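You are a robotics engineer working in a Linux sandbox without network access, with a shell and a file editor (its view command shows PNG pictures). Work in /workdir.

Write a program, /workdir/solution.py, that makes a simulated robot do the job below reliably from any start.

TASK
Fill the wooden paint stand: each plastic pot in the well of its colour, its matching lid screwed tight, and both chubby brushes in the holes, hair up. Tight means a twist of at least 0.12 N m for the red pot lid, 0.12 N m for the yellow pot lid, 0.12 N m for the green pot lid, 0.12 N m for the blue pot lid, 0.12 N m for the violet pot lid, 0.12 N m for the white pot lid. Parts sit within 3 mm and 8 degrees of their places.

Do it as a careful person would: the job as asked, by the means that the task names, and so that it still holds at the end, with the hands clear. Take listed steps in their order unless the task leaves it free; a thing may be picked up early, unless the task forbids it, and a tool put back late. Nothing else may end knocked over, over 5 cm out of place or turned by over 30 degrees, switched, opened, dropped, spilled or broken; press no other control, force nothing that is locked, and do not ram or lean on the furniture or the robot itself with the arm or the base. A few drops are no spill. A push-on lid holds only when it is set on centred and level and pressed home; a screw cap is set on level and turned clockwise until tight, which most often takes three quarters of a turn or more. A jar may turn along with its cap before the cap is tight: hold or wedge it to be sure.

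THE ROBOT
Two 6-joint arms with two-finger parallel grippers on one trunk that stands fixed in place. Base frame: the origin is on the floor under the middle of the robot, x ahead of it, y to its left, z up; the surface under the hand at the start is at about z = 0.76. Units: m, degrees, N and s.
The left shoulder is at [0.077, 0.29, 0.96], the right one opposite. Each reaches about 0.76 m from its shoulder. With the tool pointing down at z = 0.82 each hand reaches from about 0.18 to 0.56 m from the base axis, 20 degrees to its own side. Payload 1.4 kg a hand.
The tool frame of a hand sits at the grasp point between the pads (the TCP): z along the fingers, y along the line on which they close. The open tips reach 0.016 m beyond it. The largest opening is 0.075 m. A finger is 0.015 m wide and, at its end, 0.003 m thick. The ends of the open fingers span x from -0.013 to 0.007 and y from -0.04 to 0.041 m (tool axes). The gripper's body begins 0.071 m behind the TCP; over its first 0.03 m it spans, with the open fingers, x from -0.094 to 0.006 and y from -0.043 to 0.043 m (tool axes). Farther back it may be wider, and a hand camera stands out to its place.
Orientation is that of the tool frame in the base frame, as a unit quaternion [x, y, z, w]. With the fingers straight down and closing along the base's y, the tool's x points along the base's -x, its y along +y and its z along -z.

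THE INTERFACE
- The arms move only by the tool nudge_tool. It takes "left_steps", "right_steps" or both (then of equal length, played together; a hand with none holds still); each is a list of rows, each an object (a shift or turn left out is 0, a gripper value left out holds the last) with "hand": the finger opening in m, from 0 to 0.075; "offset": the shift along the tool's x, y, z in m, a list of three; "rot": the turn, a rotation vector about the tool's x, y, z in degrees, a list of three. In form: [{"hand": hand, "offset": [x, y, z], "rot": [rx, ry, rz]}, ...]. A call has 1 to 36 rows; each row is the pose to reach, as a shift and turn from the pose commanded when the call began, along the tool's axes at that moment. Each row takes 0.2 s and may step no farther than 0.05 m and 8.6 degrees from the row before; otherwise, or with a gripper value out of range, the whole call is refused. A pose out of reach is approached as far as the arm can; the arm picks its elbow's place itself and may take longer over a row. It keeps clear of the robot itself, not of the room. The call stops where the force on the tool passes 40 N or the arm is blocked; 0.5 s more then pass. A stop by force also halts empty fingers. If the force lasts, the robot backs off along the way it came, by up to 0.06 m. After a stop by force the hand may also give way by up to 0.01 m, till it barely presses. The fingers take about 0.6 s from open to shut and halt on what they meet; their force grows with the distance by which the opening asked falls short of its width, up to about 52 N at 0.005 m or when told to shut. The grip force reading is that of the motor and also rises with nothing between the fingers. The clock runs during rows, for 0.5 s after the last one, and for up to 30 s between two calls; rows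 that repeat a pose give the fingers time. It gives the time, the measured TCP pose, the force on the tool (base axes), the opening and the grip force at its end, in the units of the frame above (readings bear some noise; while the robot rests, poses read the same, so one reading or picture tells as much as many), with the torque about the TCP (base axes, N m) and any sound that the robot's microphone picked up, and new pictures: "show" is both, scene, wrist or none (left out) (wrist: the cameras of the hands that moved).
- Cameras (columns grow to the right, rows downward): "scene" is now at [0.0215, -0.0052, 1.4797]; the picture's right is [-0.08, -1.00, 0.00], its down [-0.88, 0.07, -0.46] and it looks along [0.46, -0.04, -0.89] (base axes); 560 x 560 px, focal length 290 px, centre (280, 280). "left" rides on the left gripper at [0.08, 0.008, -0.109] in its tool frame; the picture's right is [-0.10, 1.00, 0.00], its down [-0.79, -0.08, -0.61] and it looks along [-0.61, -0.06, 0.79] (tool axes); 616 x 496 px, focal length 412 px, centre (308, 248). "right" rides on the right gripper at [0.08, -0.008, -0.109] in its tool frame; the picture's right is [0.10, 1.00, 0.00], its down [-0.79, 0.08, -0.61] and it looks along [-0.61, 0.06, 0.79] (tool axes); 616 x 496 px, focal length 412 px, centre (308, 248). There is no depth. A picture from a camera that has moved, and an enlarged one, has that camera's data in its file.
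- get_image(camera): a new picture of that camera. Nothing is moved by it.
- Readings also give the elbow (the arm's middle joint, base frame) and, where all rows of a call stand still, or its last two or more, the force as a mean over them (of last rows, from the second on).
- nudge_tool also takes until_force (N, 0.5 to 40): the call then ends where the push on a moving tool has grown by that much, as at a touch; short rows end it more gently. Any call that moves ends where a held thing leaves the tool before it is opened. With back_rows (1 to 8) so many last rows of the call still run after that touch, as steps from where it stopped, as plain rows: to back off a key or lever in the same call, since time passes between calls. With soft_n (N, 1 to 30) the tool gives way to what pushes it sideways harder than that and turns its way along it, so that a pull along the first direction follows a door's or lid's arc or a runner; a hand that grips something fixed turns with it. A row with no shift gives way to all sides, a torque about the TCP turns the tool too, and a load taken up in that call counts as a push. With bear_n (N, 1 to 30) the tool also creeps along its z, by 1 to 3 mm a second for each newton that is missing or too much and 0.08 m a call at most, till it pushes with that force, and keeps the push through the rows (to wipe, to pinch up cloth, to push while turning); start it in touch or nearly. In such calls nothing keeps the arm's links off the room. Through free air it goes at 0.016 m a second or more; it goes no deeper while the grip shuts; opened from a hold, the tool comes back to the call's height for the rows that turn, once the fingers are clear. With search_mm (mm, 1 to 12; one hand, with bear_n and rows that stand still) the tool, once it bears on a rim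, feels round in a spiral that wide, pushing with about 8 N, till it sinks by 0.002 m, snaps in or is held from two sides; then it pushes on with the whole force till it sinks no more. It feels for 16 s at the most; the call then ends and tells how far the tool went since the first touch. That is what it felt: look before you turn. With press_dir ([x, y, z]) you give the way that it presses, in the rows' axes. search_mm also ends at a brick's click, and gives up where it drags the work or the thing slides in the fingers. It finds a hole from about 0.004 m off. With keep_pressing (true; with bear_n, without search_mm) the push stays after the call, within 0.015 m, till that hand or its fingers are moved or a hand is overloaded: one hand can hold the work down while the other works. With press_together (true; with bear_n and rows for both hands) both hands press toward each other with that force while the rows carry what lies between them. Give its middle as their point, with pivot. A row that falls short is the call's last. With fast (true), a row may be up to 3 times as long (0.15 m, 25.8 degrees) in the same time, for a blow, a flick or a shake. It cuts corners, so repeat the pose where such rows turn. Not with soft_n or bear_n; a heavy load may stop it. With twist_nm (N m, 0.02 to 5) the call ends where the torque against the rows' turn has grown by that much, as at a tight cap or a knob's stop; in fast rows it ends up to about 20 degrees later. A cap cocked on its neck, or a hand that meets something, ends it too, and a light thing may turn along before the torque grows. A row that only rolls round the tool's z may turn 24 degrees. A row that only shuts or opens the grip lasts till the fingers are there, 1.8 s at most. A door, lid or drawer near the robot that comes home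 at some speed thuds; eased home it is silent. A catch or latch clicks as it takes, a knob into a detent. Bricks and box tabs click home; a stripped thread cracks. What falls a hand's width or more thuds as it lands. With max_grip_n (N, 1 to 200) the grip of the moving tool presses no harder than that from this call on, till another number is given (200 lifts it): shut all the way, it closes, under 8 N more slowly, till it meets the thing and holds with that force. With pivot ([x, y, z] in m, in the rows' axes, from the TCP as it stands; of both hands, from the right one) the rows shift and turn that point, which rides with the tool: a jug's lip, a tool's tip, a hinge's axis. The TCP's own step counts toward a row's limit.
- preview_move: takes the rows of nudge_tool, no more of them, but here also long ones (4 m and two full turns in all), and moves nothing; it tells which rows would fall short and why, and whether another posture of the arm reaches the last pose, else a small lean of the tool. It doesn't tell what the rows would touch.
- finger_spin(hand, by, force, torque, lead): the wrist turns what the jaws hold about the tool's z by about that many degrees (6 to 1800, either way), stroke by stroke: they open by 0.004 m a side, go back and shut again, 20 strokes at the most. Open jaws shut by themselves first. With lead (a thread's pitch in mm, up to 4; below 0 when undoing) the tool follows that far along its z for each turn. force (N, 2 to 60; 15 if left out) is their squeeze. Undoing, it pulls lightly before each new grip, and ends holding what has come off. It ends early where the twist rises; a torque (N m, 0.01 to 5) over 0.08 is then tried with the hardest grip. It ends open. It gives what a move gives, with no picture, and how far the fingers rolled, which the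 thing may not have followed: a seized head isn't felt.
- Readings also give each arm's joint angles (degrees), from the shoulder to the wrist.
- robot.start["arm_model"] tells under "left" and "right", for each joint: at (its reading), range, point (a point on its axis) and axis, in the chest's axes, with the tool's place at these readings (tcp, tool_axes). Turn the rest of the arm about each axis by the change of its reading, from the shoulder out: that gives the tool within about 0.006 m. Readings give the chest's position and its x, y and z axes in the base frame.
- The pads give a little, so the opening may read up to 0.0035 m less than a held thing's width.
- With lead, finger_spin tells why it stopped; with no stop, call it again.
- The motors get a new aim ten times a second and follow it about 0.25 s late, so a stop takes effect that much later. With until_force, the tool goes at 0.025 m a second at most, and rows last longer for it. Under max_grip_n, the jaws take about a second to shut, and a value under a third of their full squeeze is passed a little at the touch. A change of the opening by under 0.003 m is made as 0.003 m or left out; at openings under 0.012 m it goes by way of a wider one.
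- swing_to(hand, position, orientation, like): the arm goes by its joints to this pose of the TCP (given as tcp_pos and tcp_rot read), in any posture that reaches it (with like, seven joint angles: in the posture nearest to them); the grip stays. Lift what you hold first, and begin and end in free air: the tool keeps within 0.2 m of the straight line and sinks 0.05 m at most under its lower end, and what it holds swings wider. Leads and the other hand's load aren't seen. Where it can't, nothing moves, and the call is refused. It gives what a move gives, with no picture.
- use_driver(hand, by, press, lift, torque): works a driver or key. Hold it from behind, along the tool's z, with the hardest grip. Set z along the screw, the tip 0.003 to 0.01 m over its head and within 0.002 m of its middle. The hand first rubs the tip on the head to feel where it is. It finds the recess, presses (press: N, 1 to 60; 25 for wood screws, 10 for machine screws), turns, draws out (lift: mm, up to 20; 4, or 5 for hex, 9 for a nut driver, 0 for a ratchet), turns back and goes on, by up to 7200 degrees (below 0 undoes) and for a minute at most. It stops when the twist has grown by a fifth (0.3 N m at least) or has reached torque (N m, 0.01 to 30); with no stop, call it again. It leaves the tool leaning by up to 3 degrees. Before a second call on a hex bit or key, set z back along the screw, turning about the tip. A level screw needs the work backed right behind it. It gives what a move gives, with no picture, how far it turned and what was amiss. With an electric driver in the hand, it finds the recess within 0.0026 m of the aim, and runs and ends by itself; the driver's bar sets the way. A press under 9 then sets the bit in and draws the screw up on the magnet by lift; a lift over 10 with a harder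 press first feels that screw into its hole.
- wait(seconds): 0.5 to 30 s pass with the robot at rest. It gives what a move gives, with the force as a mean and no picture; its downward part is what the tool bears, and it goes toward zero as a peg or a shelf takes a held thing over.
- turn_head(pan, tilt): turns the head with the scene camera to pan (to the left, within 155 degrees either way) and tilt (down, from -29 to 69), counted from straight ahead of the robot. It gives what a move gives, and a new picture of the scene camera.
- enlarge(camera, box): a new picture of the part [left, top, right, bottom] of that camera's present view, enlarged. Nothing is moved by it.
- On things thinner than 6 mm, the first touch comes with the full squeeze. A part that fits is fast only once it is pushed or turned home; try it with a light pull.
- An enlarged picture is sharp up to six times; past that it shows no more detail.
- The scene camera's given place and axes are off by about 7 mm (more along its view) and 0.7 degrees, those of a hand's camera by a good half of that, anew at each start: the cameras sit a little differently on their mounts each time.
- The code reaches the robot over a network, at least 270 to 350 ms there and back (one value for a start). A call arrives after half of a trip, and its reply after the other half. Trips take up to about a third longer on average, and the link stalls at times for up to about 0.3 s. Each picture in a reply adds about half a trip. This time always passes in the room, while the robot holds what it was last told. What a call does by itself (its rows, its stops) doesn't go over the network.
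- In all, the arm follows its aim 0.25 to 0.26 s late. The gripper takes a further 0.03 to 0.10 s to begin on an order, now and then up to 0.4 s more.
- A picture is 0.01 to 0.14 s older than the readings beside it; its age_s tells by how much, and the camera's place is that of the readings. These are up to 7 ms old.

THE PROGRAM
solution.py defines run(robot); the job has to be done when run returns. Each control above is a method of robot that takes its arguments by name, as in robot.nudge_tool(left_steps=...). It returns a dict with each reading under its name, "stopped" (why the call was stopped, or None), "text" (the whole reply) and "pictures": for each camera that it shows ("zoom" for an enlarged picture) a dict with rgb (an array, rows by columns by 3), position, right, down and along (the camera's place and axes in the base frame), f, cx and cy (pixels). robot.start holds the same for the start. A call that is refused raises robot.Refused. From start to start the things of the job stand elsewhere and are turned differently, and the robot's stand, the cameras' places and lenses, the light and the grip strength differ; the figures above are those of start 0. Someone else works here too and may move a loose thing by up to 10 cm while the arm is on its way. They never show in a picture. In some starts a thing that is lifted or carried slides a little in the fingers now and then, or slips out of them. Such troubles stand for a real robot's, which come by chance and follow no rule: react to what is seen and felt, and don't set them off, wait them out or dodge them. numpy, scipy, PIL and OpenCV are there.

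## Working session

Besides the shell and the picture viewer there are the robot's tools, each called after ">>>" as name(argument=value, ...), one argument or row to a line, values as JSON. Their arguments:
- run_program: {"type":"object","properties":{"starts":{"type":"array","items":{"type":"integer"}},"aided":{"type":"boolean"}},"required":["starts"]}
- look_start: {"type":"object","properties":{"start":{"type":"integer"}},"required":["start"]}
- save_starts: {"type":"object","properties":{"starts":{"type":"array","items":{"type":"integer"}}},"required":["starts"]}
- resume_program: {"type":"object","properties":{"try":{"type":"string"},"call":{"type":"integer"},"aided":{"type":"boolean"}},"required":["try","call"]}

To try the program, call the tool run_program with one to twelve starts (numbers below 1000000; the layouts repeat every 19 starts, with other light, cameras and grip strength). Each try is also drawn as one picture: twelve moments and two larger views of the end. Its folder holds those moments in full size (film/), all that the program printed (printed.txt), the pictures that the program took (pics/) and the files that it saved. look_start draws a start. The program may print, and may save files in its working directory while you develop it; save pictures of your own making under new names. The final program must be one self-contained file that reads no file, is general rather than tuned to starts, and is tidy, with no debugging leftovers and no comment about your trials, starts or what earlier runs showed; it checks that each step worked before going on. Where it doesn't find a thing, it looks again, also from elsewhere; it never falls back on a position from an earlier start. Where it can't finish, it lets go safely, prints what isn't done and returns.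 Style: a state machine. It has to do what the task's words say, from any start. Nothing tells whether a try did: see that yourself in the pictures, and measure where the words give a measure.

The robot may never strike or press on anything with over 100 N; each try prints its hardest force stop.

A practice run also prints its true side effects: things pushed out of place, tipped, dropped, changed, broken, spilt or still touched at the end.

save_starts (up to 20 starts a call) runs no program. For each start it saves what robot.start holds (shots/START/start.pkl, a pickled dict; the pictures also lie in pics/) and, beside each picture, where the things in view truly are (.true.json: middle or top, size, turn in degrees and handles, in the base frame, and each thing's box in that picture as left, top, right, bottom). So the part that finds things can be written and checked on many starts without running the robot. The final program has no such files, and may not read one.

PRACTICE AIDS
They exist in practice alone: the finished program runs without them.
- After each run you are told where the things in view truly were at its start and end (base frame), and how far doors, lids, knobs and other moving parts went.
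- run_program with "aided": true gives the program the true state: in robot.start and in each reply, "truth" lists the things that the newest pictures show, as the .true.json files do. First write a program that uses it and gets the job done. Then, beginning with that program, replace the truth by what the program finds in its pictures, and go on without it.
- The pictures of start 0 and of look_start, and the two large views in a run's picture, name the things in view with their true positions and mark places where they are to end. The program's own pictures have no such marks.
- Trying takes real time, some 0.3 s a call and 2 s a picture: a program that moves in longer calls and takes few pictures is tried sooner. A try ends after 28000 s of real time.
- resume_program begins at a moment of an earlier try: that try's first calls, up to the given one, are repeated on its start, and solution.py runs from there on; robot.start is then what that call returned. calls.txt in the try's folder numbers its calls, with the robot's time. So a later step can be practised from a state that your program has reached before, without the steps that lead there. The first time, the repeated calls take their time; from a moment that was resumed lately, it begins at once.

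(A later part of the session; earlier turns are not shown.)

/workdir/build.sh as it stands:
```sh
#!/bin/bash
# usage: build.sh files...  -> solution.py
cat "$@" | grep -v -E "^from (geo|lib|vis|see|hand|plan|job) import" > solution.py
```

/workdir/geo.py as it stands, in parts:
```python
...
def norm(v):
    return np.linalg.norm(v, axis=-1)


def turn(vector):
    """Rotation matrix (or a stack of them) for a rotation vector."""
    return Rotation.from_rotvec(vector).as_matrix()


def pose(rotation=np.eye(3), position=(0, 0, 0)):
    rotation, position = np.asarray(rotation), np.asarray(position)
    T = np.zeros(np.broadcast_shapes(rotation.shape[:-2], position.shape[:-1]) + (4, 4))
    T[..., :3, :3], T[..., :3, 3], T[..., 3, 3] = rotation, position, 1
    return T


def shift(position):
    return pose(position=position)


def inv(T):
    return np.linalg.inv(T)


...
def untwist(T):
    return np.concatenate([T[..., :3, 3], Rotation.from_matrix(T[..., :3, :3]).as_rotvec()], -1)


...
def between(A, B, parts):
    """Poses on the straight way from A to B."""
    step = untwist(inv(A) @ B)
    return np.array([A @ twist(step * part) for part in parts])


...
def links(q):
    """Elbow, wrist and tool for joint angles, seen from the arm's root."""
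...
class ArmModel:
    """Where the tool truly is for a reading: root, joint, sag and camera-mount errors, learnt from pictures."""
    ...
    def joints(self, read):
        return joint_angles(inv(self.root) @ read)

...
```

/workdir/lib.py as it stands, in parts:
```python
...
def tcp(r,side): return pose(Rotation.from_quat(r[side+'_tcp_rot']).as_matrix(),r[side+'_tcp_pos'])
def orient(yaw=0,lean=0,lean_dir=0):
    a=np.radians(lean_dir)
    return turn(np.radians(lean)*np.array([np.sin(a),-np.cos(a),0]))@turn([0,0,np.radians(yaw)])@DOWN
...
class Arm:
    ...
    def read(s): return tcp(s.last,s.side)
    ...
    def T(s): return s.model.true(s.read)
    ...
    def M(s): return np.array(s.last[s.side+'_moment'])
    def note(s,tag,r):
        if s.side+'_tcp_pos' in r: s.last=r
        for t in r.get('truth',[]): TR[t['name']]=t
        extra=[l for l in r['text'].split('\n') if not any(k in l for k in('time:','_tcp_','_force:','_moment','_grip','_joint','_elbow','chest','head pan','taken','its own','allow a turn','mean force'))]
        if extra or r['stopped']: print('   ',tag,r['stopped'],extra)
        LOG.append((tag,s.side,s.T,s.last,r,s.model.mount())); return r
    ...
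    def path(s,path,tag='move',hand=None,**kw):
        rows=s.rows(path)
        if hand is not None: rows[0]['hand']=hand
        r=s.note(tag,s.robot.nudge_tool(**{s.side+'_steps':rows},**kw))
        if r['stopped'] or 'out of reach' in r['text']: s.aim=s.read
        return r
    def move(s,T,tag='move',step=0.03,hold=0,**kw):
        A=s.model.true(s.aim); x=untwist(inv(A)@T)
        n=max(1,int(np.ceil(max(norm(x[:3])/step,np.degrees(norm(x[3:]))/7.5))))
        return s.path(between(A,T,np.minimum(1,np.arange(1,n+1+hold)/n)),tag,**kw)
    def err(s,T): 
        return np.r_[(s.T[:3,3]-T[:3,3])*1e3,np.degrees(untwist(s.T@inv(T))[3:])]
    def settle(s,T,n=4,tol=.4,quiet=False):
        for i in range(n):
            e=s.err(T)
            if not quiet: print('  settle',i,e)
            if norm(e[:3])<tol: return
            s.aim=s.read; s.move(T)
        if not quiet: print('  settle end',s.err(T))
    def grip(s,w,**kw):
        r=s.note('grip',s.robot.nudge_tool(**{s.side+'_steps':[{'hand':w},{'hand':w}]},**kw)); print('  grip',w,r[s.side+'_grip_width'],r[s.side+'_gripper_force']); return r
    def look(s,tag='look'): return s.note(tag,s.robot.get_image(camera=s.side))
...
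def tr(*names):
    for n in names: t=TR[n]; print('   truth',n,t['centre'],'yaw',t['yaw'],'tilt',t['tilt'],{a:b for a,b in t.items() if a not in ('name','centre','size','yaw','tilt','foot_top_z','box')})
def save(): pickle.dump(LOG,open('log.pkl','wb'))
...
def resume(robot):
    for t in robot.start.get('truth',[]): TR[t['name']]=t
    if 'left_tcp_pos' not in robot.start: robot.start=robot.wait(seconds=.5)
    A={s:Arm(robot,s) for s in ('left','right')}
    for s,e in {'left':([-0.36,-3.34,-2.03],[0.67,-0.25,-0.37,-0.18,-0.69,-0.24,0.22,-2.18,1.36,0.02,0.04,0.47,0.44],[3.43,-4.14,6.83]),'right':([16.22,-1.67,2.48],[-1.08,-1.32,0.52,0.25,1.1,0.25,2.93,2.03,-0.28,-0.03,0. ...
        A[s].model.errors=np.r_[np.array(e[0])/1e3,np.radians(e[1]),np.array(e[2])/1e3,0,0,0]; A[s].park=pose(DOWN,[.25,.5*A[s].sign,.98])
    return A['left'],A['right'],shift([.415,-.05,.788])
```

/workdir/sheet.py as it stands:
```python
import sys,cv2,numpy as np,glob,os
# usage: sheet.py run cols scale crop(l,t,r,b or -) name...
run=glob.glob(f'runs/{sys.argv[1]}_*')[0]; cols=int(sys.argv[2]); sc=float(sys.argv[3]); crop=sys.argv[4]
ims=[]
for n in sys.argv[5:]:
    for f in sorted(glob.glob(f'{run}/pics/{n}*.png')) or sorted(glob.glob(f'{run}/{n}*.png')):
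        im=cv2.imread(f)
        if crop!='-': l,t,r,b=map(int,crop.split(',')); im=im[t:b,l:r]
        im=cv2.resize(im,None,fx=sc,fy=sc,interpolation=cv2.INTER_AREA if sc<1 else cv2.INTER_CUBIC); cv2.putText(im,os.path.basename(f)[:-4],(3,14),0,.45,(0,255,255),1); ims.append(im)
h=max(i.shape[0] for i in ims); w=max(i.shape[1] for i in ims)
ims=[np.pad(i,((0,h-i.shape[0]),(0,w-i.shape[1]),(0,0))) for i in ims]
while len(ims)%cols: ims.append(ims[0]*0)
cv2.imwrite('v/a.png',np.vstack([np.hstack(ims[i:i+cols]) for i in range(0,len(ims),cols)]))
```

```bash
cd /workdir && cat > exp.py <<'E'
from lib import *
def face(sg,roll,p): return pose(np.array([Z,np.cross(sg*Y,Z),sg*Y]).T@turn(Z*np.radians(roll)),p)
def run(robot):
  try:
    L,R,S=resume(robot)
    R.move(shift([0,0,.1])@R.T)
    p=np.array([.42,0,.97])
    W=face(1,150,p-Y*.0225); R.move(W,step=.02); R.settle(W,n=3,quiet=True); print(R.err(W))
    V=face(-1,180,p+Y*.0225); L.move(shift([0,.08,0])@V); L.settle(shift([0,.08,0])@V,n=2,quiet=True); L.look(); R.look(); L.note('s',robot.get_image(camera='scene'))
    tr('blue paint pot','blue pot lid'); 
    L.move(V,step=.01); L.settle(V,n=3,quiet=True); print(L.err(V)); L.grip(0); L.look(); R.look()
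    def st(k):
        r=R.note('w',robot.wait(seconds=.5)); L.last=r
        print(k,'roll R %.1f L %.1f'%(r['right_joint angles'][-1],r['left_joint angles'][-1]),'MzR %.2f MzL %.2f'%(R.M@R.read[:3,2],L.M@L.read[:3,2]),R.F,L.F,R.err(W)[:3],L.err(V)[:3],r['right_grip_width'],r['left_grip_width'])
    st('start')
    for k in range(0,40):
        R.path([W@pose(turn(Z*np.radians(3*k+a))) for a in(1.5,3)]); st(3*k+3)
    L.look(); R.look()
  finally: save()
E
./build.sh geo.py vis.py lib.py exp.py
```

```text
(no output)
```

>>> resume_program(
  try="010_start0",
  call=377,
  aided=true,
)

```text
start 0: the program ran to its end; ended at 623 s after 101 calls; force stops 0; side effects: lid blue is still touched; pot blue is still touched; picture: runs/011_start0/film.png
truly, at the start (base frame, m): red paint pot middle [0.444, 0.357, 0.787], turned 78.0 degrees; yellow paint pot middle [0.299, 0.411, 0.778], turned -172.0 degrees; green paint pot middle [0.281, 0.196, 0.783], turned -61.0 degrees; blue paint pot middle [0.451, 0.202, 0.787], turned 30.0 degrees; violet paint pot middle [0.378, 0.202, 0.787], turned 129.0 degrees; white paint pot middle [0.381, 0.393, 0.783], turned 105.0 degrees; chubby paintbrush middle [0.386, 0.127, 0.784], turned -90.0 degrees; chubby paintbrush middle [0.383, -0.238, 0.784], turned -89.0 degrees; red pot lid middle [0.472, -0.318, 0.774], turned -3.0 degrees; yellow pot lid middle [0.413, -0.477, 0.774], turned -79.0 degrees; green pot lid middle [0.392, -0.396, 0.774], turned -107.0 degrees; blue pot lid middle [0.414, -0.3, 0.774], turned -133.0 degrees; violet pot lid middle [0.482, -0.417, 0.772], turned 2.0 degrees; white pot lid middle [0.295, -0.483, 0.771], turned 77.0 degrees; paint pot board middle [0.385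, 0.24, 0.771], turned -90.0 degrees; paint stand middle [0.415, -0.05, 0.774], turned -90.0 degrees
truly, at the end (base frame, m): red paint pot middle [0.444, 0.357, 0.787], turned 78.0 degrees; yellow paint pot middle [0.299, 0.411, 0.778], turned -172.0 degrees; green paint pot middle [0.281, 0.196, 0.783], turned -61.0 degrees; blue paint pot middle [0.413, 0.008, 0.963], turned 4.0 degrees; violet paint pot middle [0.378, 0.202, 0.787], turned 129.0 degrees; white paint pot middle [0.381, 0.393, 0.783], turned 105.0 degrees; chubby paintbrush middle [0.386, 0.127, 0.784], turned -90.0 degrees; chubby paintbrush middle [0.383, -0.238, 0.784], turned -89.0 degrees; red pot lid middle [0.472, -0.318, 0.774], turned -3.0 degrees; green pot lid middle [0.392, -0.396, 0.774], turned -107.0 degrees; blue pot lid middle [0.414, -0.006, 0.963], turned 3.0 degrees; paint stand middle [0.416, -0.05, 0.774], turned -90.0 degrees; mixing cup middle [0.582, -0.136, 0.775], turned -91.0 degrees; grass painting middle [0.611, -0.051, 0.76], its own corners [[0.537, 0.053, 0.76], [0.54, -0.158, 0.76], [0.688, -0.155, 0.76], [0.687, 0.055, 0.76]], 100% lying open; bottle cap middle [0.57, 0.15, 0.766], turned -90.0 degrees; paint pot board middle [0.385, 0.24, 0.771], turned -90.0 degrees
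] 0.0353 0.0
63 roll R 38.1 L 3.8 MzR -0.02 MzL -0.00 [-0.9  1.  -0.7] [ 0.4 -0.1  0.8] [-6.23  0.26 -7.29] [ 3.28 -0.49 10.97] 0.0353 0.0
66 roll R 40.1 L 3.8 MzR -0.04 MzL -0.00 [-1.5 -0.2 -1.6] [-0.1 -1.7  0.9] [-6.74  0.18 -7.1 ] [ 3.58 -0.41 11.08] 0.0353 0.0
69 roll R 43.1 L 3.8 MzR -0.01 MzL -0.02 [-1.6 -0.4 -1.4] [0.  1.3 0.2] [-6.96  0.21 -6.58] [ 3.68 -0.4  11.17] 0.0353 0.0
72 roll R 46.1 L 3.8 MzR 0.01 MzL -0.03 [-2.3 -0.4 -0.4] [ 0.8 -0.3  0.5] [-7.13  0.23 -6.3 ] [ 4.08 -0.3  11.2 ] 0.0353 0.0
75 roll R 49.1 L 3.8 MzR -0.03 MzL 0.01 [-1.   0.9 -0.7] [ 1.1  0.4 -0.3] [-7.49  0.33 -5.85] [ 4.28 -0.3  11.22] 0.0353 0.0
78 roll R 52.3 L 3.8 MzR -0.02 MzL 0.01 [-2.   0.1 -1.1] [0.9 0.6 0.2] [-7.68  0.47 -5.52] [ 4.48 -0.19 11.32] 0.0353 0.0
81 roll R 55.0 L 3.8 MzR -0.03 MzL -0.03 [-2.2  0.1 -1. ] [ 1.4 -0.1  0.2] [-7.91  0.23 -4.96] [ 4.58 -0.09 11.32] 0.0353 0.0
84 roll R 57.9 L 3.8 MzR 0.00 MzL -0.00 [-2.1  0.4  0.1] [1.6 0.  0.8] [-8.17  0.46 -4.36] [ 4.98  0.04 11.41] 0.0353 0.0
87 roll R 61.8 L 3.8 MzR -0.00 MzL -0.03 [-1.2  0.1 -0.3] [ 0.8 -0.6  0.8] [-8.18  0.48 -4.13] [ 5.08  0.04 11.49] 0.0353 0.0
90 roll R 64.8 L 3.8 MzR 0.01 MzL -0.02 [-1.4  0.1 -0.5] [1.7 0.5 0.4] [-8.52  0.27 -3.67] [ 5.18  0.03 11.49] 0.0353 0.0
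93 roll R 67.8 L 3.8 MzR 0.01 MzL -0.00 [-2.9  0.4 -0.3] [ 1.5 -1.5 -0.3] [-9.48  0.16 -3.13] [ 5.18  0.04 11.61] 0.0353 0.0
96 roll R 71.7 L 3.8 MzR 0.00 MzL -0.00 [-1.9 -0.6 -0.8] [ 1.  -1.2  0.1] [-9.57  0.21 -2.72] [ 5.28  0.03 11.71] 0.0353 0.0
99 roll R 74.7 L 3.8 MzR -0.03 MzL -0.00 [-0.9 -0.6 -1.1] [1.2 0.7 1.2] [-7.86  0.7  -4.27] [ 5.18  0.04 11.71] 0.0353 0.0
102 roll R 77.5 L 3.8 MzR 0.02 MzL 0.01 [-0.8 -0.6 -0.2] [1.7 0.2 0.2] [-8.23  0.69 -3.93] [ 5.18  0.03 11.81] 0.0353 0.0
105 roll R 80.5 L 3.7 MzR 0.02 MzL -0.01 [-2.1  0.7 -1.3] [1.1 0.2 0.5] [-8.56  0.66 -3.32] [ 5.28  0.03 11.81] 0.0353 0.0
108 roll R 82.3 L 3.7 MzR -0.03 MzL -0.01 [-0.9  0.2 -0.5] [0.8 0.3 0.5] [-8.02  0.54 -4.13] [ 5.08  0.02 11.82] 0.0353 0.0
111 roll R 86.0 L 3.7 MzR 0.00 MzL 0.01 [-1.6  0.6 -0.4] [ 1.  -0.6 -0.1] [-8.26  0.44 -4.04] [ 5.18 -0.08 11.92] 0.0353 0.0
114 roll R 89.2 L 3.7 MzR -0.01 MzL 0.03 [-2.1  0.6 -0.5] [ 1.3 -0.8  0.4] [-8.82  0.28 -3.7 ] [ 5.47 -0.05 11.99] 0.0353 0.0
117 roll R 92.5 L 3.7 MzR -0.03 MzL -0.01 [-1.8  0.2 -1. ] [ 1.  -0.9 -0.2] [-8.85  0.56 -2.9 ] [ 5.88 -0.05 12.03] 0.0353 0.0
120 roll R 95.2 L 3.7 MzR -0.02 MzL -0.01 [-0.6 -0.6 -1.3] [0.9 0.  1.1] [-7.4  -0.34 -4.15] [ 5.58 -0.07 12.04] 0.0353 0.0
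```

```bash
cd /workdir && head -30 runs/011_start0/printed.txt | cut -c1-260; ls runs/011_start0/pics | tail; python sheet.py 011 3 .8 - $(ls runs/011_start0/pics | grep png | tail -7 | sed 's/.png//')
```

```text
[-0.59 -0.02 -3.39 -0.51  0.5  -0.12]
   truth blue paint pot [0.424, 0.006, 0.963] yaw -1.0 tilt 90 {}
   truth blue pot lid [0.424, -0.008, 0.962] yaw -2.0 tilt 90 {}
[-0.58 -0.77 -1.05  0.29  0.14 -0.09]
  grip 0 0.0338 52.4
start roll R -26.3 L 3.7 MzR 0.03 MzL 0.03 [ 0.3  0.3 -1.3] [0.4 0.1 0.5] [-1.82 -0.4  -3.42] [ 0.59 -0.27  1.54] 0.0353 0.0338
3 roll R -24.4 L 4.7 MzR -0.23 MzL -0.18 [-0.3  0.6 -2. ] [ 1.3 -0.2  0.3] [-1.78 -0.84 -3.64] [ 0.3  -0.3   1.11] 0.0353 0.0338
6 roll R -23.5 L 5.7 MzR -0.44 MzL -0.39 [-1.   0.3 -2.9] [0.4 0.1 1.2] [-2.38 -0.82 -3.32] [-0.1  -0.21  1.19] 0.0353 0.0338
9 roll R -21.1 L 6.8 MzR -0.61 MzL -0.56 [-1.  -0.1 -2.5] [0.6 0.2 1.5] [-2.48 -0.97 -4.22] [-0.7   0.    0.52] 0.0353 0.0335
12 roll R -18.5 L 7.2 MzR -0.74 MzL -0.66 [-1.1 -0.2 -3.1] [ 1.5 -0.6  2.5] [-2.27 -0.56 -4.87] [-0.7   0.1   0.08] 0.0353 0.0335
15 roll R -16.2 L 7.6 MzR -0.82 MzL -0.70 [-1.5 -0.7 -4.3] [ 1.8 -0.3  2. ] [-2.41 -0.46 -5.23] [-0.9   0.19  0.28] 0.0353 0.0331
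18 roll R -13.3 L 8.1 MzR -0.82 MzL -0.75 [-1.3  0.4 -4.2] [0.9 0.1 2.2] [-3.22 -0.51 -6.25] [-1.59  0.48 -0.13] 0.0353 0.0331
21 roll R -6.8 L 6.8 MzR -0.39 MzL -0.41 [-1.8 -0.2 -2.7] [0.3 0.  2.2] [-3.88 -0.64 -7.51] [-1.9  -0.04  1.06] 0.0353 0.0313
24 roll R -3.9 L 6.8 MzR -0.41 MzL -0.45 [-0.2 -0.8 -2.7] [1.1 0.2 3.3] [-3.44 -0.76 -7.45] [-1.31 -0.06  2.21] 0.0353 0.0306
    move stopped in row 2 (left hand): the held thing left the tool; the commanded pose is now the measured one ['stopped in row 2 (left hand): the held thing left the tool; the commanded pose is now the measured one']
27 roll R 0.9 L 3.8 MzR -0.01 MzL 0.03 [ 0.7  0.2 -0.4] [ 0.2  0.7 -0.7] [ -3.41  -1.51 -12.61] [ 1.11 -0.63  8.96] 0.0353 0.0
30 roll R 4.9 L 3.8 MzR 0.04 MzL -0.03 [-1.4 -0.9 -0.9] [0.4 1.  0.1] [-3.77 -1.67 -9.32] [ 1.09 -0.92  9.4 ] 0.0353 0.0
33 roll R 7.0 L 3.8 MzR -0.02 MzL -0.03 [-1.1  0.  -1.4] [0.4 0.5 0.5] [-4.   -0.82 -9.46] [ 1.3  -0.93  9.55] 0.0353 0.0
36 roll R 10.2 L 3.8 MzR 0.01 MzL -0.01 [-0.6 -0.1 -1.4] [0.2 0.1 0.6] [-4.07 -0.62 -9.38] [ 1.4  -0.93  9.67] 0.0353 0.0
39 roll R 14.1 L 3.8 MzR -0.01 MzL -0.04 [-1.3  0.1 -1.1] [0.  0.3 1.3] [-4.13 -0.84 -9.21] [ 1.5  -0.93  9.87] 0.0353 0.0
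42 roll R 15.6 L 3.8 MzR -0.02 MzL -0.02 [-0.6 -0.1 -1. ] [ 0.3 -0.1  1. ] [-4.15 -0.49 -8.79] [ 1.7  -0.64  9.86] 0.0353 0.0
45 roll R 19.5 L 3.8 MzR -0.02 MzL -0.02 [-0.7 -0.8 -1.8] [0.5 0.3 0.5] [-4.22 -0.5  -8.7 ] [ 1.8  -0.64  9.98] 0.0353 0.0
48 roll R 23.3 L 3.8 MzR -0.02 MzL -0.05 [-1.  -0.5 -1.3] [-0.4 -0.3  1. ] [-4.63 -0.48 -8.68] [ 2.19 -0.61 10.17] 0.0353 0.0
51 roll R 26.4 L 3.8 MzR 0.01 MzL -0.01 [-1.4  0.1 -0.6] [-0.1  0.2  0. ] [-4.59 -0.17 -8.59] [ 2.59 -0.72 10.37] 0.0353 0.0
54 roll R 28.5 L 3.8 MzR -0.03 MzL -0.00 [-1.2  1.2 -1.9] [1.  0.2 1.2] [-5.21 -0.3  -8.2 ] [ 2.69 -0.73 10.6 ] 0.0353 0.0
57 roll R 30.7 L 3.8 MzR -0.04 MzL -0.03 [-1.8 -0.3 -1.4] [ 1.2 -0.4  1.9] [-5.68 -0.14 -7.81] [ 2.78 -0.7  10.67] 0.0353 0.0
60 roll R 34.5 L 3.8 MzR 0.00 MzL -0.01 [-1.  -0.3 -1.5] [ 0.5 -0.5  1.3] [-6.07  0.5  -7.51] [ 3.19 -0.52 10.9 ] 0.0353 0.0
63 roll R 38.1 L 3.8 MzR -0.02 MzL -0.00 [-0.9  1.  -0.7] [ 0.4 -0.1  0.8] [-6.23  0.26 -7.29] [ 3.28 -0.49 10.97] 0.0353 0.0
66 roll R 40.1 L 3.8 MzR -0.04 MzL -0.00 [-1.5 -0.2 -1.6] [-0.1 -1.7  0.9] [-6.74  0.18 -7.1 ] [ 3.58 -0.41 11.08] 0.0353 0.0
69 roll R 43.1 L 3.8 MzR -0.01 MzL -0.02 [-1.6 -0.4 -1.4] [0.  1.3 0.2] [-6.96  0.21 -6.58] [ 3.68 -0.4  11.17] 0.0353 0.0
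438_scene.json
438_scene.png
444_left.json
444_left.png
445_right.json
445_right.png
530_left.json
530_left.png
531_right.json
531_right.png
```

View /workdir/v/a.png

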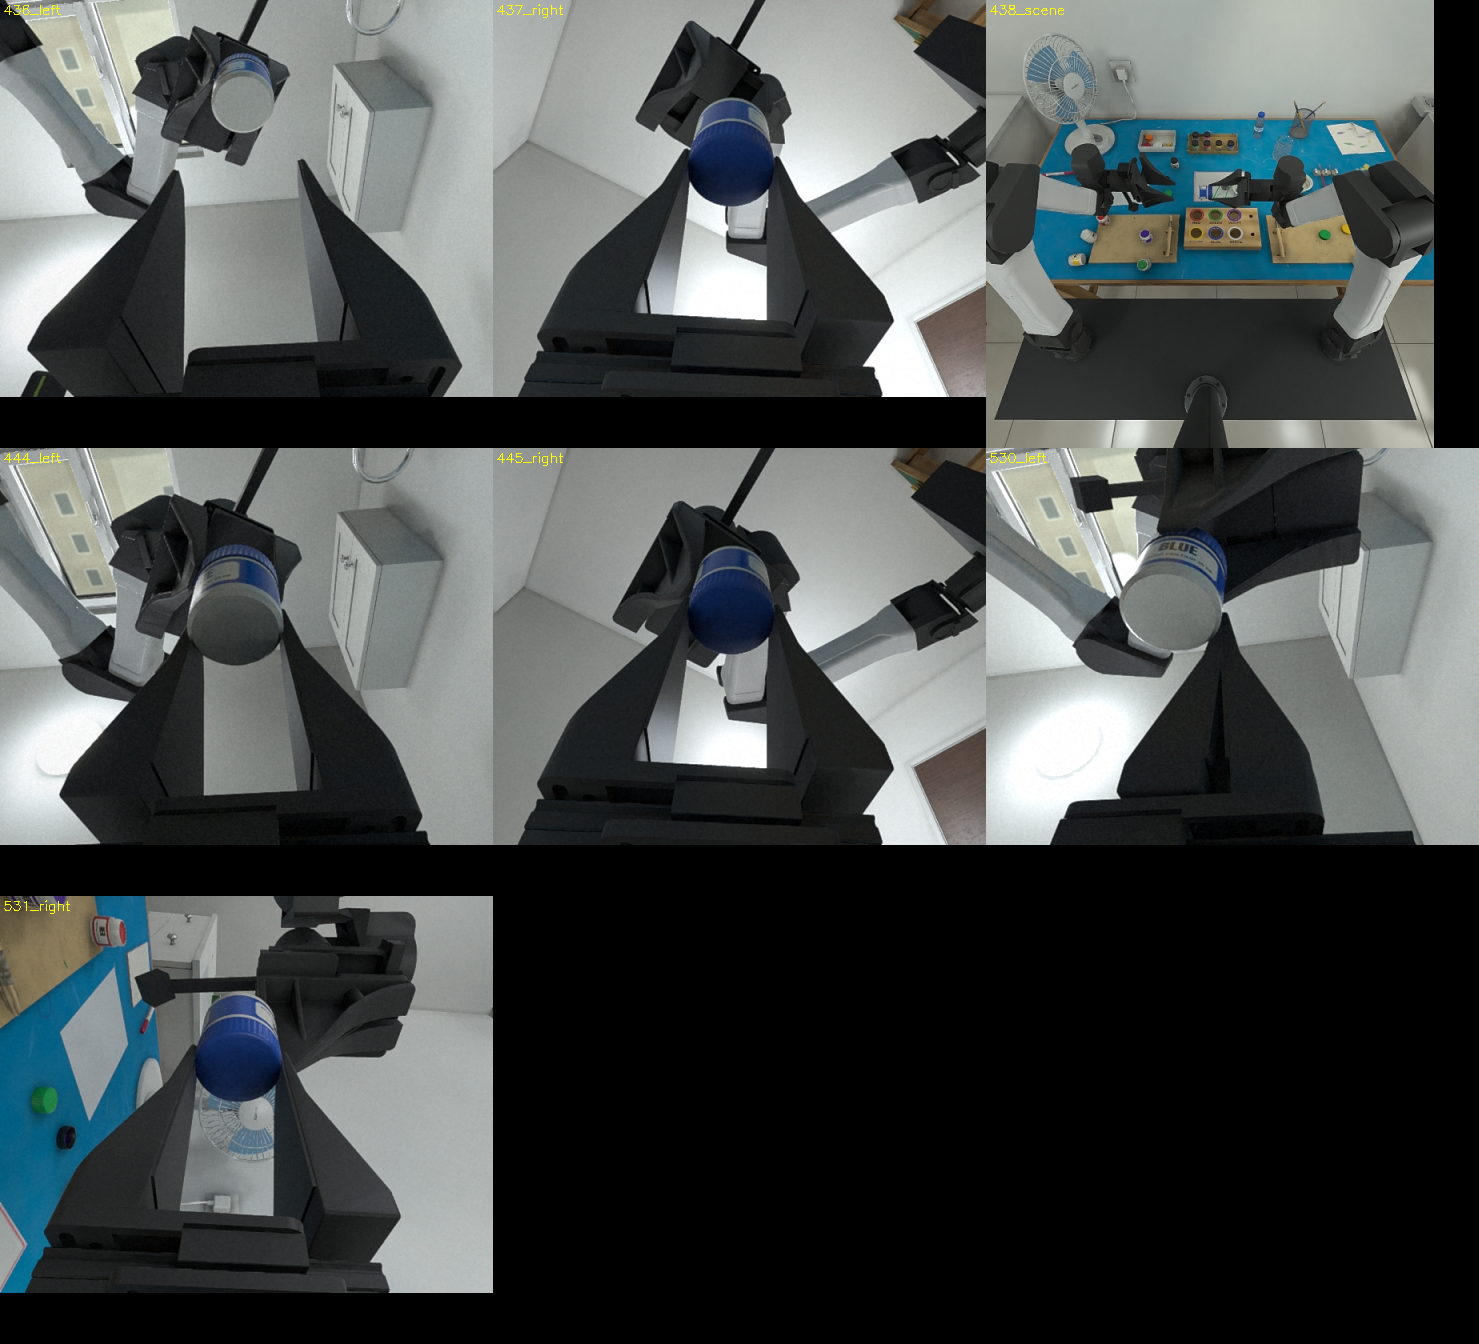

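```bash
cd /workdir && cat > exp.py <<'E'
from lib import *
def run(robot):
    out=[]
    rng=np.random.default_rng(0)
    for side,sg in (('left',1),('right',-1)):
        m=ArmModel([.06,.3*sg,.96],np.eye(4))
        for T0 in (pose(orient(-20*sg),[.3,.15*sg,.88]),pose(orient(0,35,0),[.6,.3*sg,.9]),pose(np.array([Z,np.cross(-sg*Y,Z),-sg*Y]).T@turn(Z*np.pi),[.42,.1*sg,1.0])):
            r=robot.swing_to(hand=side,position=T0[:3,3].tolist(),orientation=Rotation.from_matrix(T0[:3,:3]).as_quat().tolist())
            cmd=T0; q0=m.joints(T0); out.append((side,'swing',q0,m.joints(tcp(r,side)),r[side+'_force']))
            seq=[2,-2,2]+list(np.arange(1.75,-.3,-.25))+list(np.arange(0,2,.25))+[-2,-1.5,-1,-.5,0]
            for a in seq:
                q=q0+np.radians(a)*np.array([1,1,-1,1,1,1]); T=m.root@links(q)[2]
                x=untwist(inv(cmd)@T); n=int(max(norm(x[:3])/.02,np.degrees(norm(x[3:]))/4))+1
                rows=[{'offset':(x[:3]*k/n).tolist(),'rot':np.degrees(x[3:]*k/n).tolist()} for k in range(1,n+1)]
                r=robot.nudge_tool(**{side+'_steps':rows}); cmd=T
                if r['stopped']: print(r['stopped'])
                out.append((side,a,q,m.joints(tcp(r,side)),r[side+'_force']))
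            r=robot.wait(seconds=2); out.append((side,'wait',q,m.joints(tcp(r,side)),r[side+'_force']))
        robot.swing_to(hand=side,position=[.25,.5*sg,.98],orientation=[0,1,0,0])
    pickle.dump(out,open('fr.pkl','wb'))
E
./build.sh geo.py vis.py lib.py exp.py
```

```text
(no output)
```

>>> run_program(
  starts=[0,5],
  aided=true,
)

```text
start 0: the program ran to its end; ended at 194 s after 164 calls; force stops 0; side effects: none; picture: runs/012_start0/film.png
truly, at the start (base frame, m): red paint pot middle [0.444, 0.357, 0.787], turned 78.0 degrees; yellow paint pot middle [0.299, 0.411, 0.778], turned -172.0 degrees; green paint pot middle [0.281, 0.196, 0.783], turned -61.0 degrees; blue paint pot middle [0.451, 0.202, 0.787], turned 30.0 degrees; violet paint pot middle [0.378, 0.202, 0.787], turned 129.0 degrees; white paint pot middle [0.381, 0.393, 0.783], turned 105.0 degrees; chubby paintbrush middle [0.386, 0.127, 0.784], turned -90.0 degrees; chubby paintbrush middle [0.383, -0.238, 0.784], turned -89.0 degrees; red pot lid middle [0.472, -0.318, 0.774], turned -3.0 degrees; yellow pot lid middle [0.413, -0.477, 0.774], turned -79.0 degrees; green pot lid middle [0.392, -0.396, 0.774], turned -107.0 degrees; blue pot lid middle [0.414, -0.3, 0.774], turned -133.0 degrees; violet pot lid middle [0.482, -0.417, 0.772], turned 2.0 degrees; white pot lid middle [0.295, -0.483, 0.771], turned 77.0 degrees; paint pot board middle [0.385, 0.24, 0.771], turned -90.0 degrees; paint stand middle [0.415, -0.05, 0.774], turned -90.0 degrees
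truly, at the end (base frame, m): red paint pot middle [0.444, 0.357, 0.787], turned 78.0 degrees; yellow paint pot middle [0.299, 0.411, 0.778], turned -172.0 degrees; green paint pot middle [0.281, 0.196, 0.783], turned -61.0 degrees; blue paint pot middle [0.451, 0.202, 0.787], turned 30.0 degrees; violet paint pot middle [0.378, 0.202, 0.787], turned 129.0 degrees; white paint pot middle [0.381, 0.393, 0.783], turned 105.0 degrees; chubby paintbrush middle [0.386, 0.127, 0.784], turned -90.0 degrees; chubby paintbrush middle [0.383, -0.238, 0.784], turned -89.0 degrees; red pot lid middle [0.472, -0.318, 0.774], turned -3.0 degrees; yellow pot lid middle [0.413, -0.477, 0.774], turned -79.0 degrees; green pot lid middle [0.392, -0.396, 0.774], turned -107.0 degrees; blue pot lid middle [0.414, -0.3, 0.774], turned -133.0 degrees; violet pot lid middle [0.482, -0.417, 0.772], turned 2.0 degrees; white pot lid middle [0.295, -0.483, 0.771], turned 77.0 degrees; lid board middle [0.384, -0.349, 0.771], turned -89.0 degrees; paint pot board middle [0.385, 0.24, 0.771], turned -90.0 degrees

start 5: the program ran to its end; ended at 194 s after 164 calls; force stops 0; side effects: none; picture: runs/012_start5/film.png
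truly, at the start (base frame, m): red paint pot middle [0.235, 0.271, 0.783], turned 1.0 degrees; yellow paint pot middle [0.241, 0.205, 0.783], turned -2.0 degrees; green paint pot middle [0.383, 0.16, 0.787], turned 30.0 degrees; blue paint pot middle [0.259, 0.337, 0.787], turned 16.0 degrees; violet paint pot middle [0.322, 0.28, 0.787], turned -18.0 degrees; white paint pot middle [0.441, 0.341, 0.783], turned -172.0 degrees; chubby paintbrush middle [0.35, 0.105, 0.784], turned -87.0 degrees; chubby paintbrush middle [0.298, -0.289, 0.784], turned -84.0 degrees; red pot lid middle [0.235, -0.38, 0.774], turned -11.0 degrees; yellow pot lid middle [0.34, -0.527, 0.774], turned 129.0 degrees; green pot lid middle [0.375, -0.409, 0.774], turned 1.0 degrees; blue pot lid middle [0.271, -0.431, 0.774], turned -84.0 degrees; violet pot lid middle [0.299, -0.349, 0.774], turned -75.0 degrees; white pot lid middle [0.235, -0.491, 0.774], turned -89.0 degrees; paint stand middle [0.365, -0.1, 0.774], turned -90.0 degrees; paint pot board middle [0.344, 0.218, 0.771], turned -87.0 degrees
truly, at the end (base frame, m): red paint pot middle [0.235, 0.271, 0.783], turned 1.0 degrees; yellow paint pot middle [0.241, 0.205, 0.783], turned -2.0 degrees; green paint pot middle [0.383, 0.16, 0.787], turned 30.0 degrees; blue paint pot middle [0.259, 0.337, 0.787], turned 16.0 degrees; violet paint pot middle [0.322, 0.28, 0.787], turned -18.0 degrees; white paint pot middle [0.441, 0.341, 0.783], turned -172.0 degrees; chubby paintbrush middle [0.35, 0.105, 0.784], turned -87.0 degrees; chubby paintbrush middle [0.298, -0.289, 0.784], turned -84.0 degrees; red pot lid middle [0.235, -0.38, 0.774], turned -11.0 degrees; yellow pot lid middle [0.34, -0.527, 0.774], turned 129.0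 degrees; green pot lid middle [0.375, -0.409, 0.774], turned 1.0 degrees; blue pot lid middle [0.271, -0.431, 0.774], turned -84.0 degrees; violet pot lid middle [0.299, -0.349, 0.774], turned -75.0 degrees; white pot lid middle [0.235, -0.491, 0.774], turned -89.0 degrees; lid board middle [0.31, -0.399, 0.771], turned -84.0 degrees; postcard-size canvas board middle [0.515, 0.525, 0.762], turned -95.0 degrees
```

```bash
cd /workdir && cat > t2.py <<'E'
import pickle,numpy as np
np.set_printoptions(precision=2,suppress=True,linewidth=170)
o=pickle.load(open('runs/012_start0/fr.pkl','rb'))
sg=np.array([1,1,-1,1,1,1])
for s,a,q,m,F in o[:27]: print(s,a,np.degrees(m-q)*sg,F)
for st in (0,5):
  o=pickle.load(open(f'runs/012_start{st}/fr.pkl','rb'))
  for b in range(6):
    e=np.array([np.degrees(m-q)*sg for s,a,q,m,F in o[b*27:b*27+27]])
    print(st,b,'big',(e[2]-(e[1]+e[3])/2)/2,'slowdown',e[9:13].mean(0),'slowup',e[18:21].mean(0),'sd',e[9:13].std(0))
E
python t2.py
```

```text
left swing [0.16 0.17 0.64 0.29 0.18 0.19] [1.3, -0.6, 0.0]
left 2 [-0.22 -0.46 -0.5  -0.34 -0.22 -0.27] [1.6, -1.1, -0.5]
left -2 [0.08 0.3  0.39 0.36 0.18 0.03] [0.6, 0.0, 0.4]
left 2 [-0.21 -0.16 -0.17  0.01 -0.11 -0.25] [-1.9, 0.0, 0.3]
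left 1.75 [0.05 0.05 0.15 0.12 0.17 0.11] [0.5, -0.9, -0.4]
left 1.5 [ 0.13 -0.01 -0.14 -0.04  0.25  0.08] [0.7, -0.2, 0.1]
left 1.25 [0.03 0.26 0.08 0.19 0.04 0.09] [0.4, 0.1, 0.2]
left 1.0 [0.27 0.46 0.31 0.36 0.25 0.21] [0.7, -0.6, -0.6]
left 0.75 [0.26 0.14 0.08 0.14 0.32 0.3 ] [0.4, -0.6, 0.4]
left 0.5 [0.13 0.36 0.3  0.4  0.21 0.17] [0.4, -0.4, 0.4]
left 0.25 [0.09 0.11 0.1  0.16 0.27 0.26] [1.5, 1.1, 0.4]
left 0.0 [0.35 0.33 0.31 0.4  0.52 0.52] [1.5, -0.4, 0.4]
left -0.25 [0.04 0.34 0.17 0.16 0.04 0.32] [0.8, 0.7, 0.3]
left 0.0 [-0.04  0.13 -0.05  0.08 -0.03 -0.12] [0.5, 0.5, 0.2]
left 0.25 [-0.21 -0.11 -0.35 -0.17 -0.13 -0.17] [-0.8, 0.8, -0.1]
left 0.5 [-0.2  -0.11 -0.1   0.05 -0.3  -0.27] [-0.4, 0.2, 1.2]
left 0.75 [-0.12 -0.18 -0.07 -0.04 -0.05 -0.31] [-0.1, -0.5, -0.5]
left 1.0 [-0.15 -0.45 -0.34 -0.4  -0.34 -0.34] [-1.4, -0.9, -0.7]
left 1.25 [-0.35  0.04  0.02 -0.12 -0.36 -0.53] [-1.0, 0.5, -0.6]
left 1.5 [-0.02 -0.11 -0.09 -0.22 -0.22 -0.31] [-0.2, -0.4, 0.1]
left 1.75 [-0.28 -0.38 -0.36 -0.47 -0.47 -0.57] [-0.5, 0.0, -0.2]
left -2 [0.12 0.32 0.15 0.14 0.07 0.2 ] [0.8, -1.2, 0.1]
left -1.5 [-0.28 -0.11 -0.28 -0.26 -0.38 -0.22] [-0.6, -0.7, 0.3]
left -1 [-0.23 -0.34 -0.45 -0.24 -0.19 -0.3 ] [-1.1, 0.7, -0.5]
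left -0.5 [-0.1  -0.35 -0.4  -0.32 -0.04 -0.29] [-0.4, 0.4, -0.9]
left 0 [-0.13 -0.07 -0.01 -0.07 -0.29  0.01] [-1.3, 0.6, -0.5]
left wait [-0.16 -0.14 -0.08 -0.18 -0.33 -0.01] [0.1, -0.5, 0.1]
0 0 big [0.15 0.3  0.36 0.26 0.17 0.15] slowdown [0.15 0.29 0.22 0.28 0.26 0.32] slowup [-0.22 -0.15 -0.14 -0.27 -0.35 -0.47] sd [0.12 0.1  0.09 0.12 0.17 0.13]
0 1 big [0.07 0.7  0.8  0.72 0.22 0.18] slowdown [0.16 0.59 0.29 0.24 0.19 0.24] slowup [-0.1  -0.24 -0.01 -0.04 -0.17 -0.1 ] sd [0.09 0.25 0.27 0.28 0.18 0.1 ]
0 2 big [ 0.13 -0.28  0.58  2.87  0.21  2.04] slowdown [ 0.09 -0.48  0.48  3.75  0.17  2.96] slowup [-0.09 -0.86  0.2   4.22 -0.16  3.21] sd [0.04 0.2  0.07 0.89 0.03 0.72]
0 3 big [0.18 0.41 0.33 0.26 0.17 0.18] slowdown [0.25 0.54 0.26 0.2  0.32 0.29] slowup [-0.16 -0.48 -0.59 -0.52 -0.33 -0.38] sd [0.04 0.07 0.12 0.11 0.14 0.25]
0 4 big [0.08 0.4  0.27 0.21 0.1  0.17] slowdown [0.22 0.66 0.36 0.27 0.26 0.28] slowup [-0.22 -0.39 -0.28 -0.18 -0.35 -0.29] sd [0.06 0.14 0.1  0.11 0.13 0.06]
0 5 big [ 0.07  0.47  0.45  0.25 -0.    0.1 ] slowdown [ 0.2   0.09  0.52  1.81  0.17 -1.14] slowup [-0.18 -0.08 -0.38 -1.6  -0.04  0.88] sd [0.03 0.15 0.27 1.41 0.11 1.02]
5 0 big [0.21 0.35 0.17 0.04 0.3  0.3 ] slowdown [-0.01  0.4   0.18  0.19  0.32  0.11] slowup [-0.14 -0.17  0.04 -0.03 -0.13 -0.21] sd [0.07 0.17 0.16 0.2  0.1  0.1 ]
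5 1 big [0.22 0.51 0.51 0.49 0.28 0.3 ] slowdown [0.08 0.42 0.02 0.11 0.15 0.08] slowup [-0.08 -0.34 -0.2  -0.21 -0.16 -0.21] sd [0.06 0.19 0.19 0.2  0.12 0.07]
5 2 big [ 0.08  0.21 -0.06 -0.96  0.14 -0.56] slowdown [0.16 0.03 0.36 1.5  0.13 1.37] slowup [-0.08 -0.28 -0.34 -0.2  -0.26 -0.28] sd [0.09 0.1  0.17 0.46 0.13 0.39]
5 3 big [0.21 0.28 0.28 0.25 0.3  0.29] slowdown [0.03 0.43 0.1  0.15 0.1  0.06] slowup [-0.17 -0.18 -0.29 -0.35 -0.4  -0.28] sd [0.11 0.1  0.1  0.1  0.12 0.1 ]
5 4 big [0.03 0.45 0.19 0.2  0.21 0.17] slowdown [0.12 0.63 0.54 0.51 0.22 0.26] slowup [-0.1  -0.41 -0.35 -0.29 -0.36 -0.21] sd [0.07 0.13 0.1  0.18 0.13 0.06]
5 5 big [ 0.09  0.31 -0.02 -0.73  0.16  0.54] slowdown [ 0.07  0.27  0.25  0.39  0.07 -0.15] slowup [-0.15 -0.24  0.05  1.98 -0.29 -1.62] sd [0.06 0.28 0.13 1.92 0.02 1.4 ]
```

```bash
cd /workdir && cat > exp.py <<'E'
from lib import *
def run(robot):
    side,sg='right',-1
    m=ArmModel([.06,.3*sg,.96],np.eye(4))
    def go(cmd,Ts):
        x=untwist(inv(cmd)@np.array(Ts))
        return tcp(robot.nudge_tool(right_steps=[{'offset':a[:3].tolist(),'rot':np.degrees(a[3:]).tolist()} for a in x]),side)
    for T0 in (pose(orient(110),[.3,-.1,.85]),pose(orient(20,35,20),[.6,-.1,.85])):
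      for mode in ('slow','fast','same-dir j1','direct .6','same-dir slow'):
        r=robot.swing_to(hand=side,position=T0[:3,3].tolist(),orientation=Rotation.from_matrix(T0[:3,:3]).as_quat().tolist())
        cmd=T0; T=T0; errs=[]
        for k in range(7):
            up=shift([0,0,.015])@T
            if 'same' in mode: up=m.root@links(m.joints(up)+np.radians([1,0,0,0,1,1]))[2]
            if mode=='slow' or mode=='same-dir slow': Ts=[up,up,*between(up,T,np.arange(1,7)/6)]
            elif mode=='direct .6': Ts=[T]
            else: Ts=[up,up,up,*between(up,T,[.5,1])]
            now=go(cmd,Ts); cmd=T
            e=now[:3,3]-T0[:3,3]; errs.append(e*1e3)
            T=shift(-e*(1 if k==0 else .7))@T
        print(mode,' | '.join('%.1f %.1f %.1f'%tuple(e) for e in errs))
E
./build.sh geo.py vis.py lib.py exp.py
```

```text
(no output)
```

>>> run_program(
  starts=[3],
  aided=true,
)

```text
start 3: the program ran to its end; ended at 148 s after 80 calls; force stops 0; side effects: none; picture: runs/013_start3/film.png
truly, at the start (base frame, m): red paint pot middle [0.49, 0.423, 0.783], turned 170.0 degrees; yellow paint pot middle [0.281, 0.308, 0.783], turned 76.0 degrees; green paint pot middle [0.303, 0.464, 0.787], turned -165.0 degrees; blue paint pot middle [0.441, 0.285, 0.787], turned 115.0 degrees; violet paint pot middle [0.395, 0.361, 0.787], turned 4.0 degrees; white paint pot middle [0.484, 0.503, 0.783], turned -86.0 degrees; chubby paintbrush middle [0.385, 0.237, 0.784], turned -90.0 degrees; chubby paintbrush middle [0.379, -0.13, 0.784], turned -87.0 degrees; red pot lid middle [0.357, -0.264, 0.774], turned -80.0 degrees; yellow pot lid middle [0.411, -0.204, 0.774], turned 110.0 degrees; green pot lid middle [0.428, -0.267, 0.774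], turned -87.0 degrees; blue pot lid middle [0.288, -0.258, 0.772], turned 32.0 degrees; violet pot lid middle [0.479, -0.179, 0.772], turned 168.0 degrees; white pot lid middle [0.368, -0.325, 0.774], turned -164.0 degrees; paint pot board middle [0.385, 0.35, 0.771], turned -90.0 degrees; paint stand middle [0.415, 0.05, 0.774], turned -90.0 degrees
truly, at the end (base frame, m): red paint pot middle [0.49, 0.423, 0.783], turned 170.0 degrees; yellow paint pot middle [0.281, 0.308, 0.783], turned 76.0 degrees; green paint pot middle [0.303, 0.464, 0.787], turned -165.0 degrees; blue paint pot middle [0.441, 0.285, 0.787], turned 115.0 degrees; violet paint pot middle [0.395, 0.361, 0.787], turned 4.0 degrees; white paint pot middle [0.484, 0.503, 0.783], turned -86.0 degrees; chubby paintbrush middle [0.385, 0.237, 0.784], turned -90.0 degrees; chubby paintbrush middle [0.379, -0.13, 0.784], turned -87.0 degrees; red pot lid middle [0.357, -0.264, 0.774], turned -80.0 degrees; yellow pot lid middle [0.411, -0.204, 0.774], turned 110.0 degrees; green pot lid middle [0.428, -0.267, 0.774], turned -87.0 degrees; blue pot lid middle [0.288, -0.258, 0.772], turned 32.0 degrees; violet pot lid middle [0.479, -0.179, 0.772], turned 168.0 degrees; white pot lid middle [0.368, -0.325, 0.774], turned -164.0 degrees; wide flat paintbrush middle [0.563, -0.069, 0.794], turned 64.0 degrees; mixing cup middle [0.582, -0.036, 0.775], turned -91.0 degrees
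slow 0.6 -0.1 2.5 | 0.2 0.3 -0.9 | -0.2 0.3 -0.1 | 0.8 0.0 0.2 | 0.2 0.5 0.9 | 0.6 -0.3 -0.4 | -0.3 -0.4 -0.3
fast 2.0 0.9 2.7 | -1.7 -0.6 -1.3 | -0.2 1.0 1.5 | 0.1 -1.6 0.4 | 0.4 0.8 -0.6 | -0.3 -1.1 0.2 | 0.5 1.6 -0.8
same-dir j1 -0.1 0.9 2.2 | 0.8 -0.4 -1.2 | -0.9 0.6 -0.2 | 0.9 -0.4 0.0 | -0.7 0.4 1.2 | -0.9 0.7 0.3 | 0.7 0.3 0.4
direct .6 0.4 0.3 0.6 | 0.4 0.3 0.6 | 0.3 0.5 0.6 | 0.1 -0.1 -0.1 | 0.1 -0.2 -0.1 | -0.1 0.0 -0.1 | -0.1 0.0 -0.1
same-dir slow -0.1 -0.2 1.9 | 0.0 0.5 -0.3 | 0.3 1.0 0.2 | 0.7 0.4 0.8 | 0.2 -1.2 -0.5 | -0.5 0.5 -0.4 | -0.1 0.9 -0.1
slow 1.0 -2.7 3.4 | -0.1 1.2 1.4 | -0.1 1.4 0.2 | 0.2 1.1 0.3 | 0.0 0.9 -1.7 | -1.1 -0.7 -3.1 | 0.3 1.4 2.4
fast -0.1 0.6 2.8 | 0.7 0.1 2.2 | 0.3 0.0 -0.2 | 0.0 0.7 0.4 | 0.7 -0.4 1.0 | 0.1 -0.3 -1.0 | -2.4 0.5 -4.7
same-dir j1 -0.2 1.7 1.2 | 1.2 1.2 3.6 | -0.8 -1.0 -2.0 | -2.2 -1.1 -3.0 | -0.4 0.6 2.3 | 2.7 0.6 3.6 | 1.0 -0.4 -2.0
direct .6 -0.9 0.4 -1.1 | -0.4 -0.4 -0.6 | 1.9 0.9 4.2 | 1.1 0.1 0.6 | -1.5 -1.2 -3.9 | -1.4 -0.6 -2.0 | 0.1 0.5 1.4
same-dir slow -0.2 2.1 2.0 | 0.0 -0.5 -0.3 | -0.1 -0.7 -0.7 | 0.9 0.6 2.0 | -0.6 -0.9 -0.7 | -0.2 0.3 0.8 | -0.5 -0.2 -0.6
```

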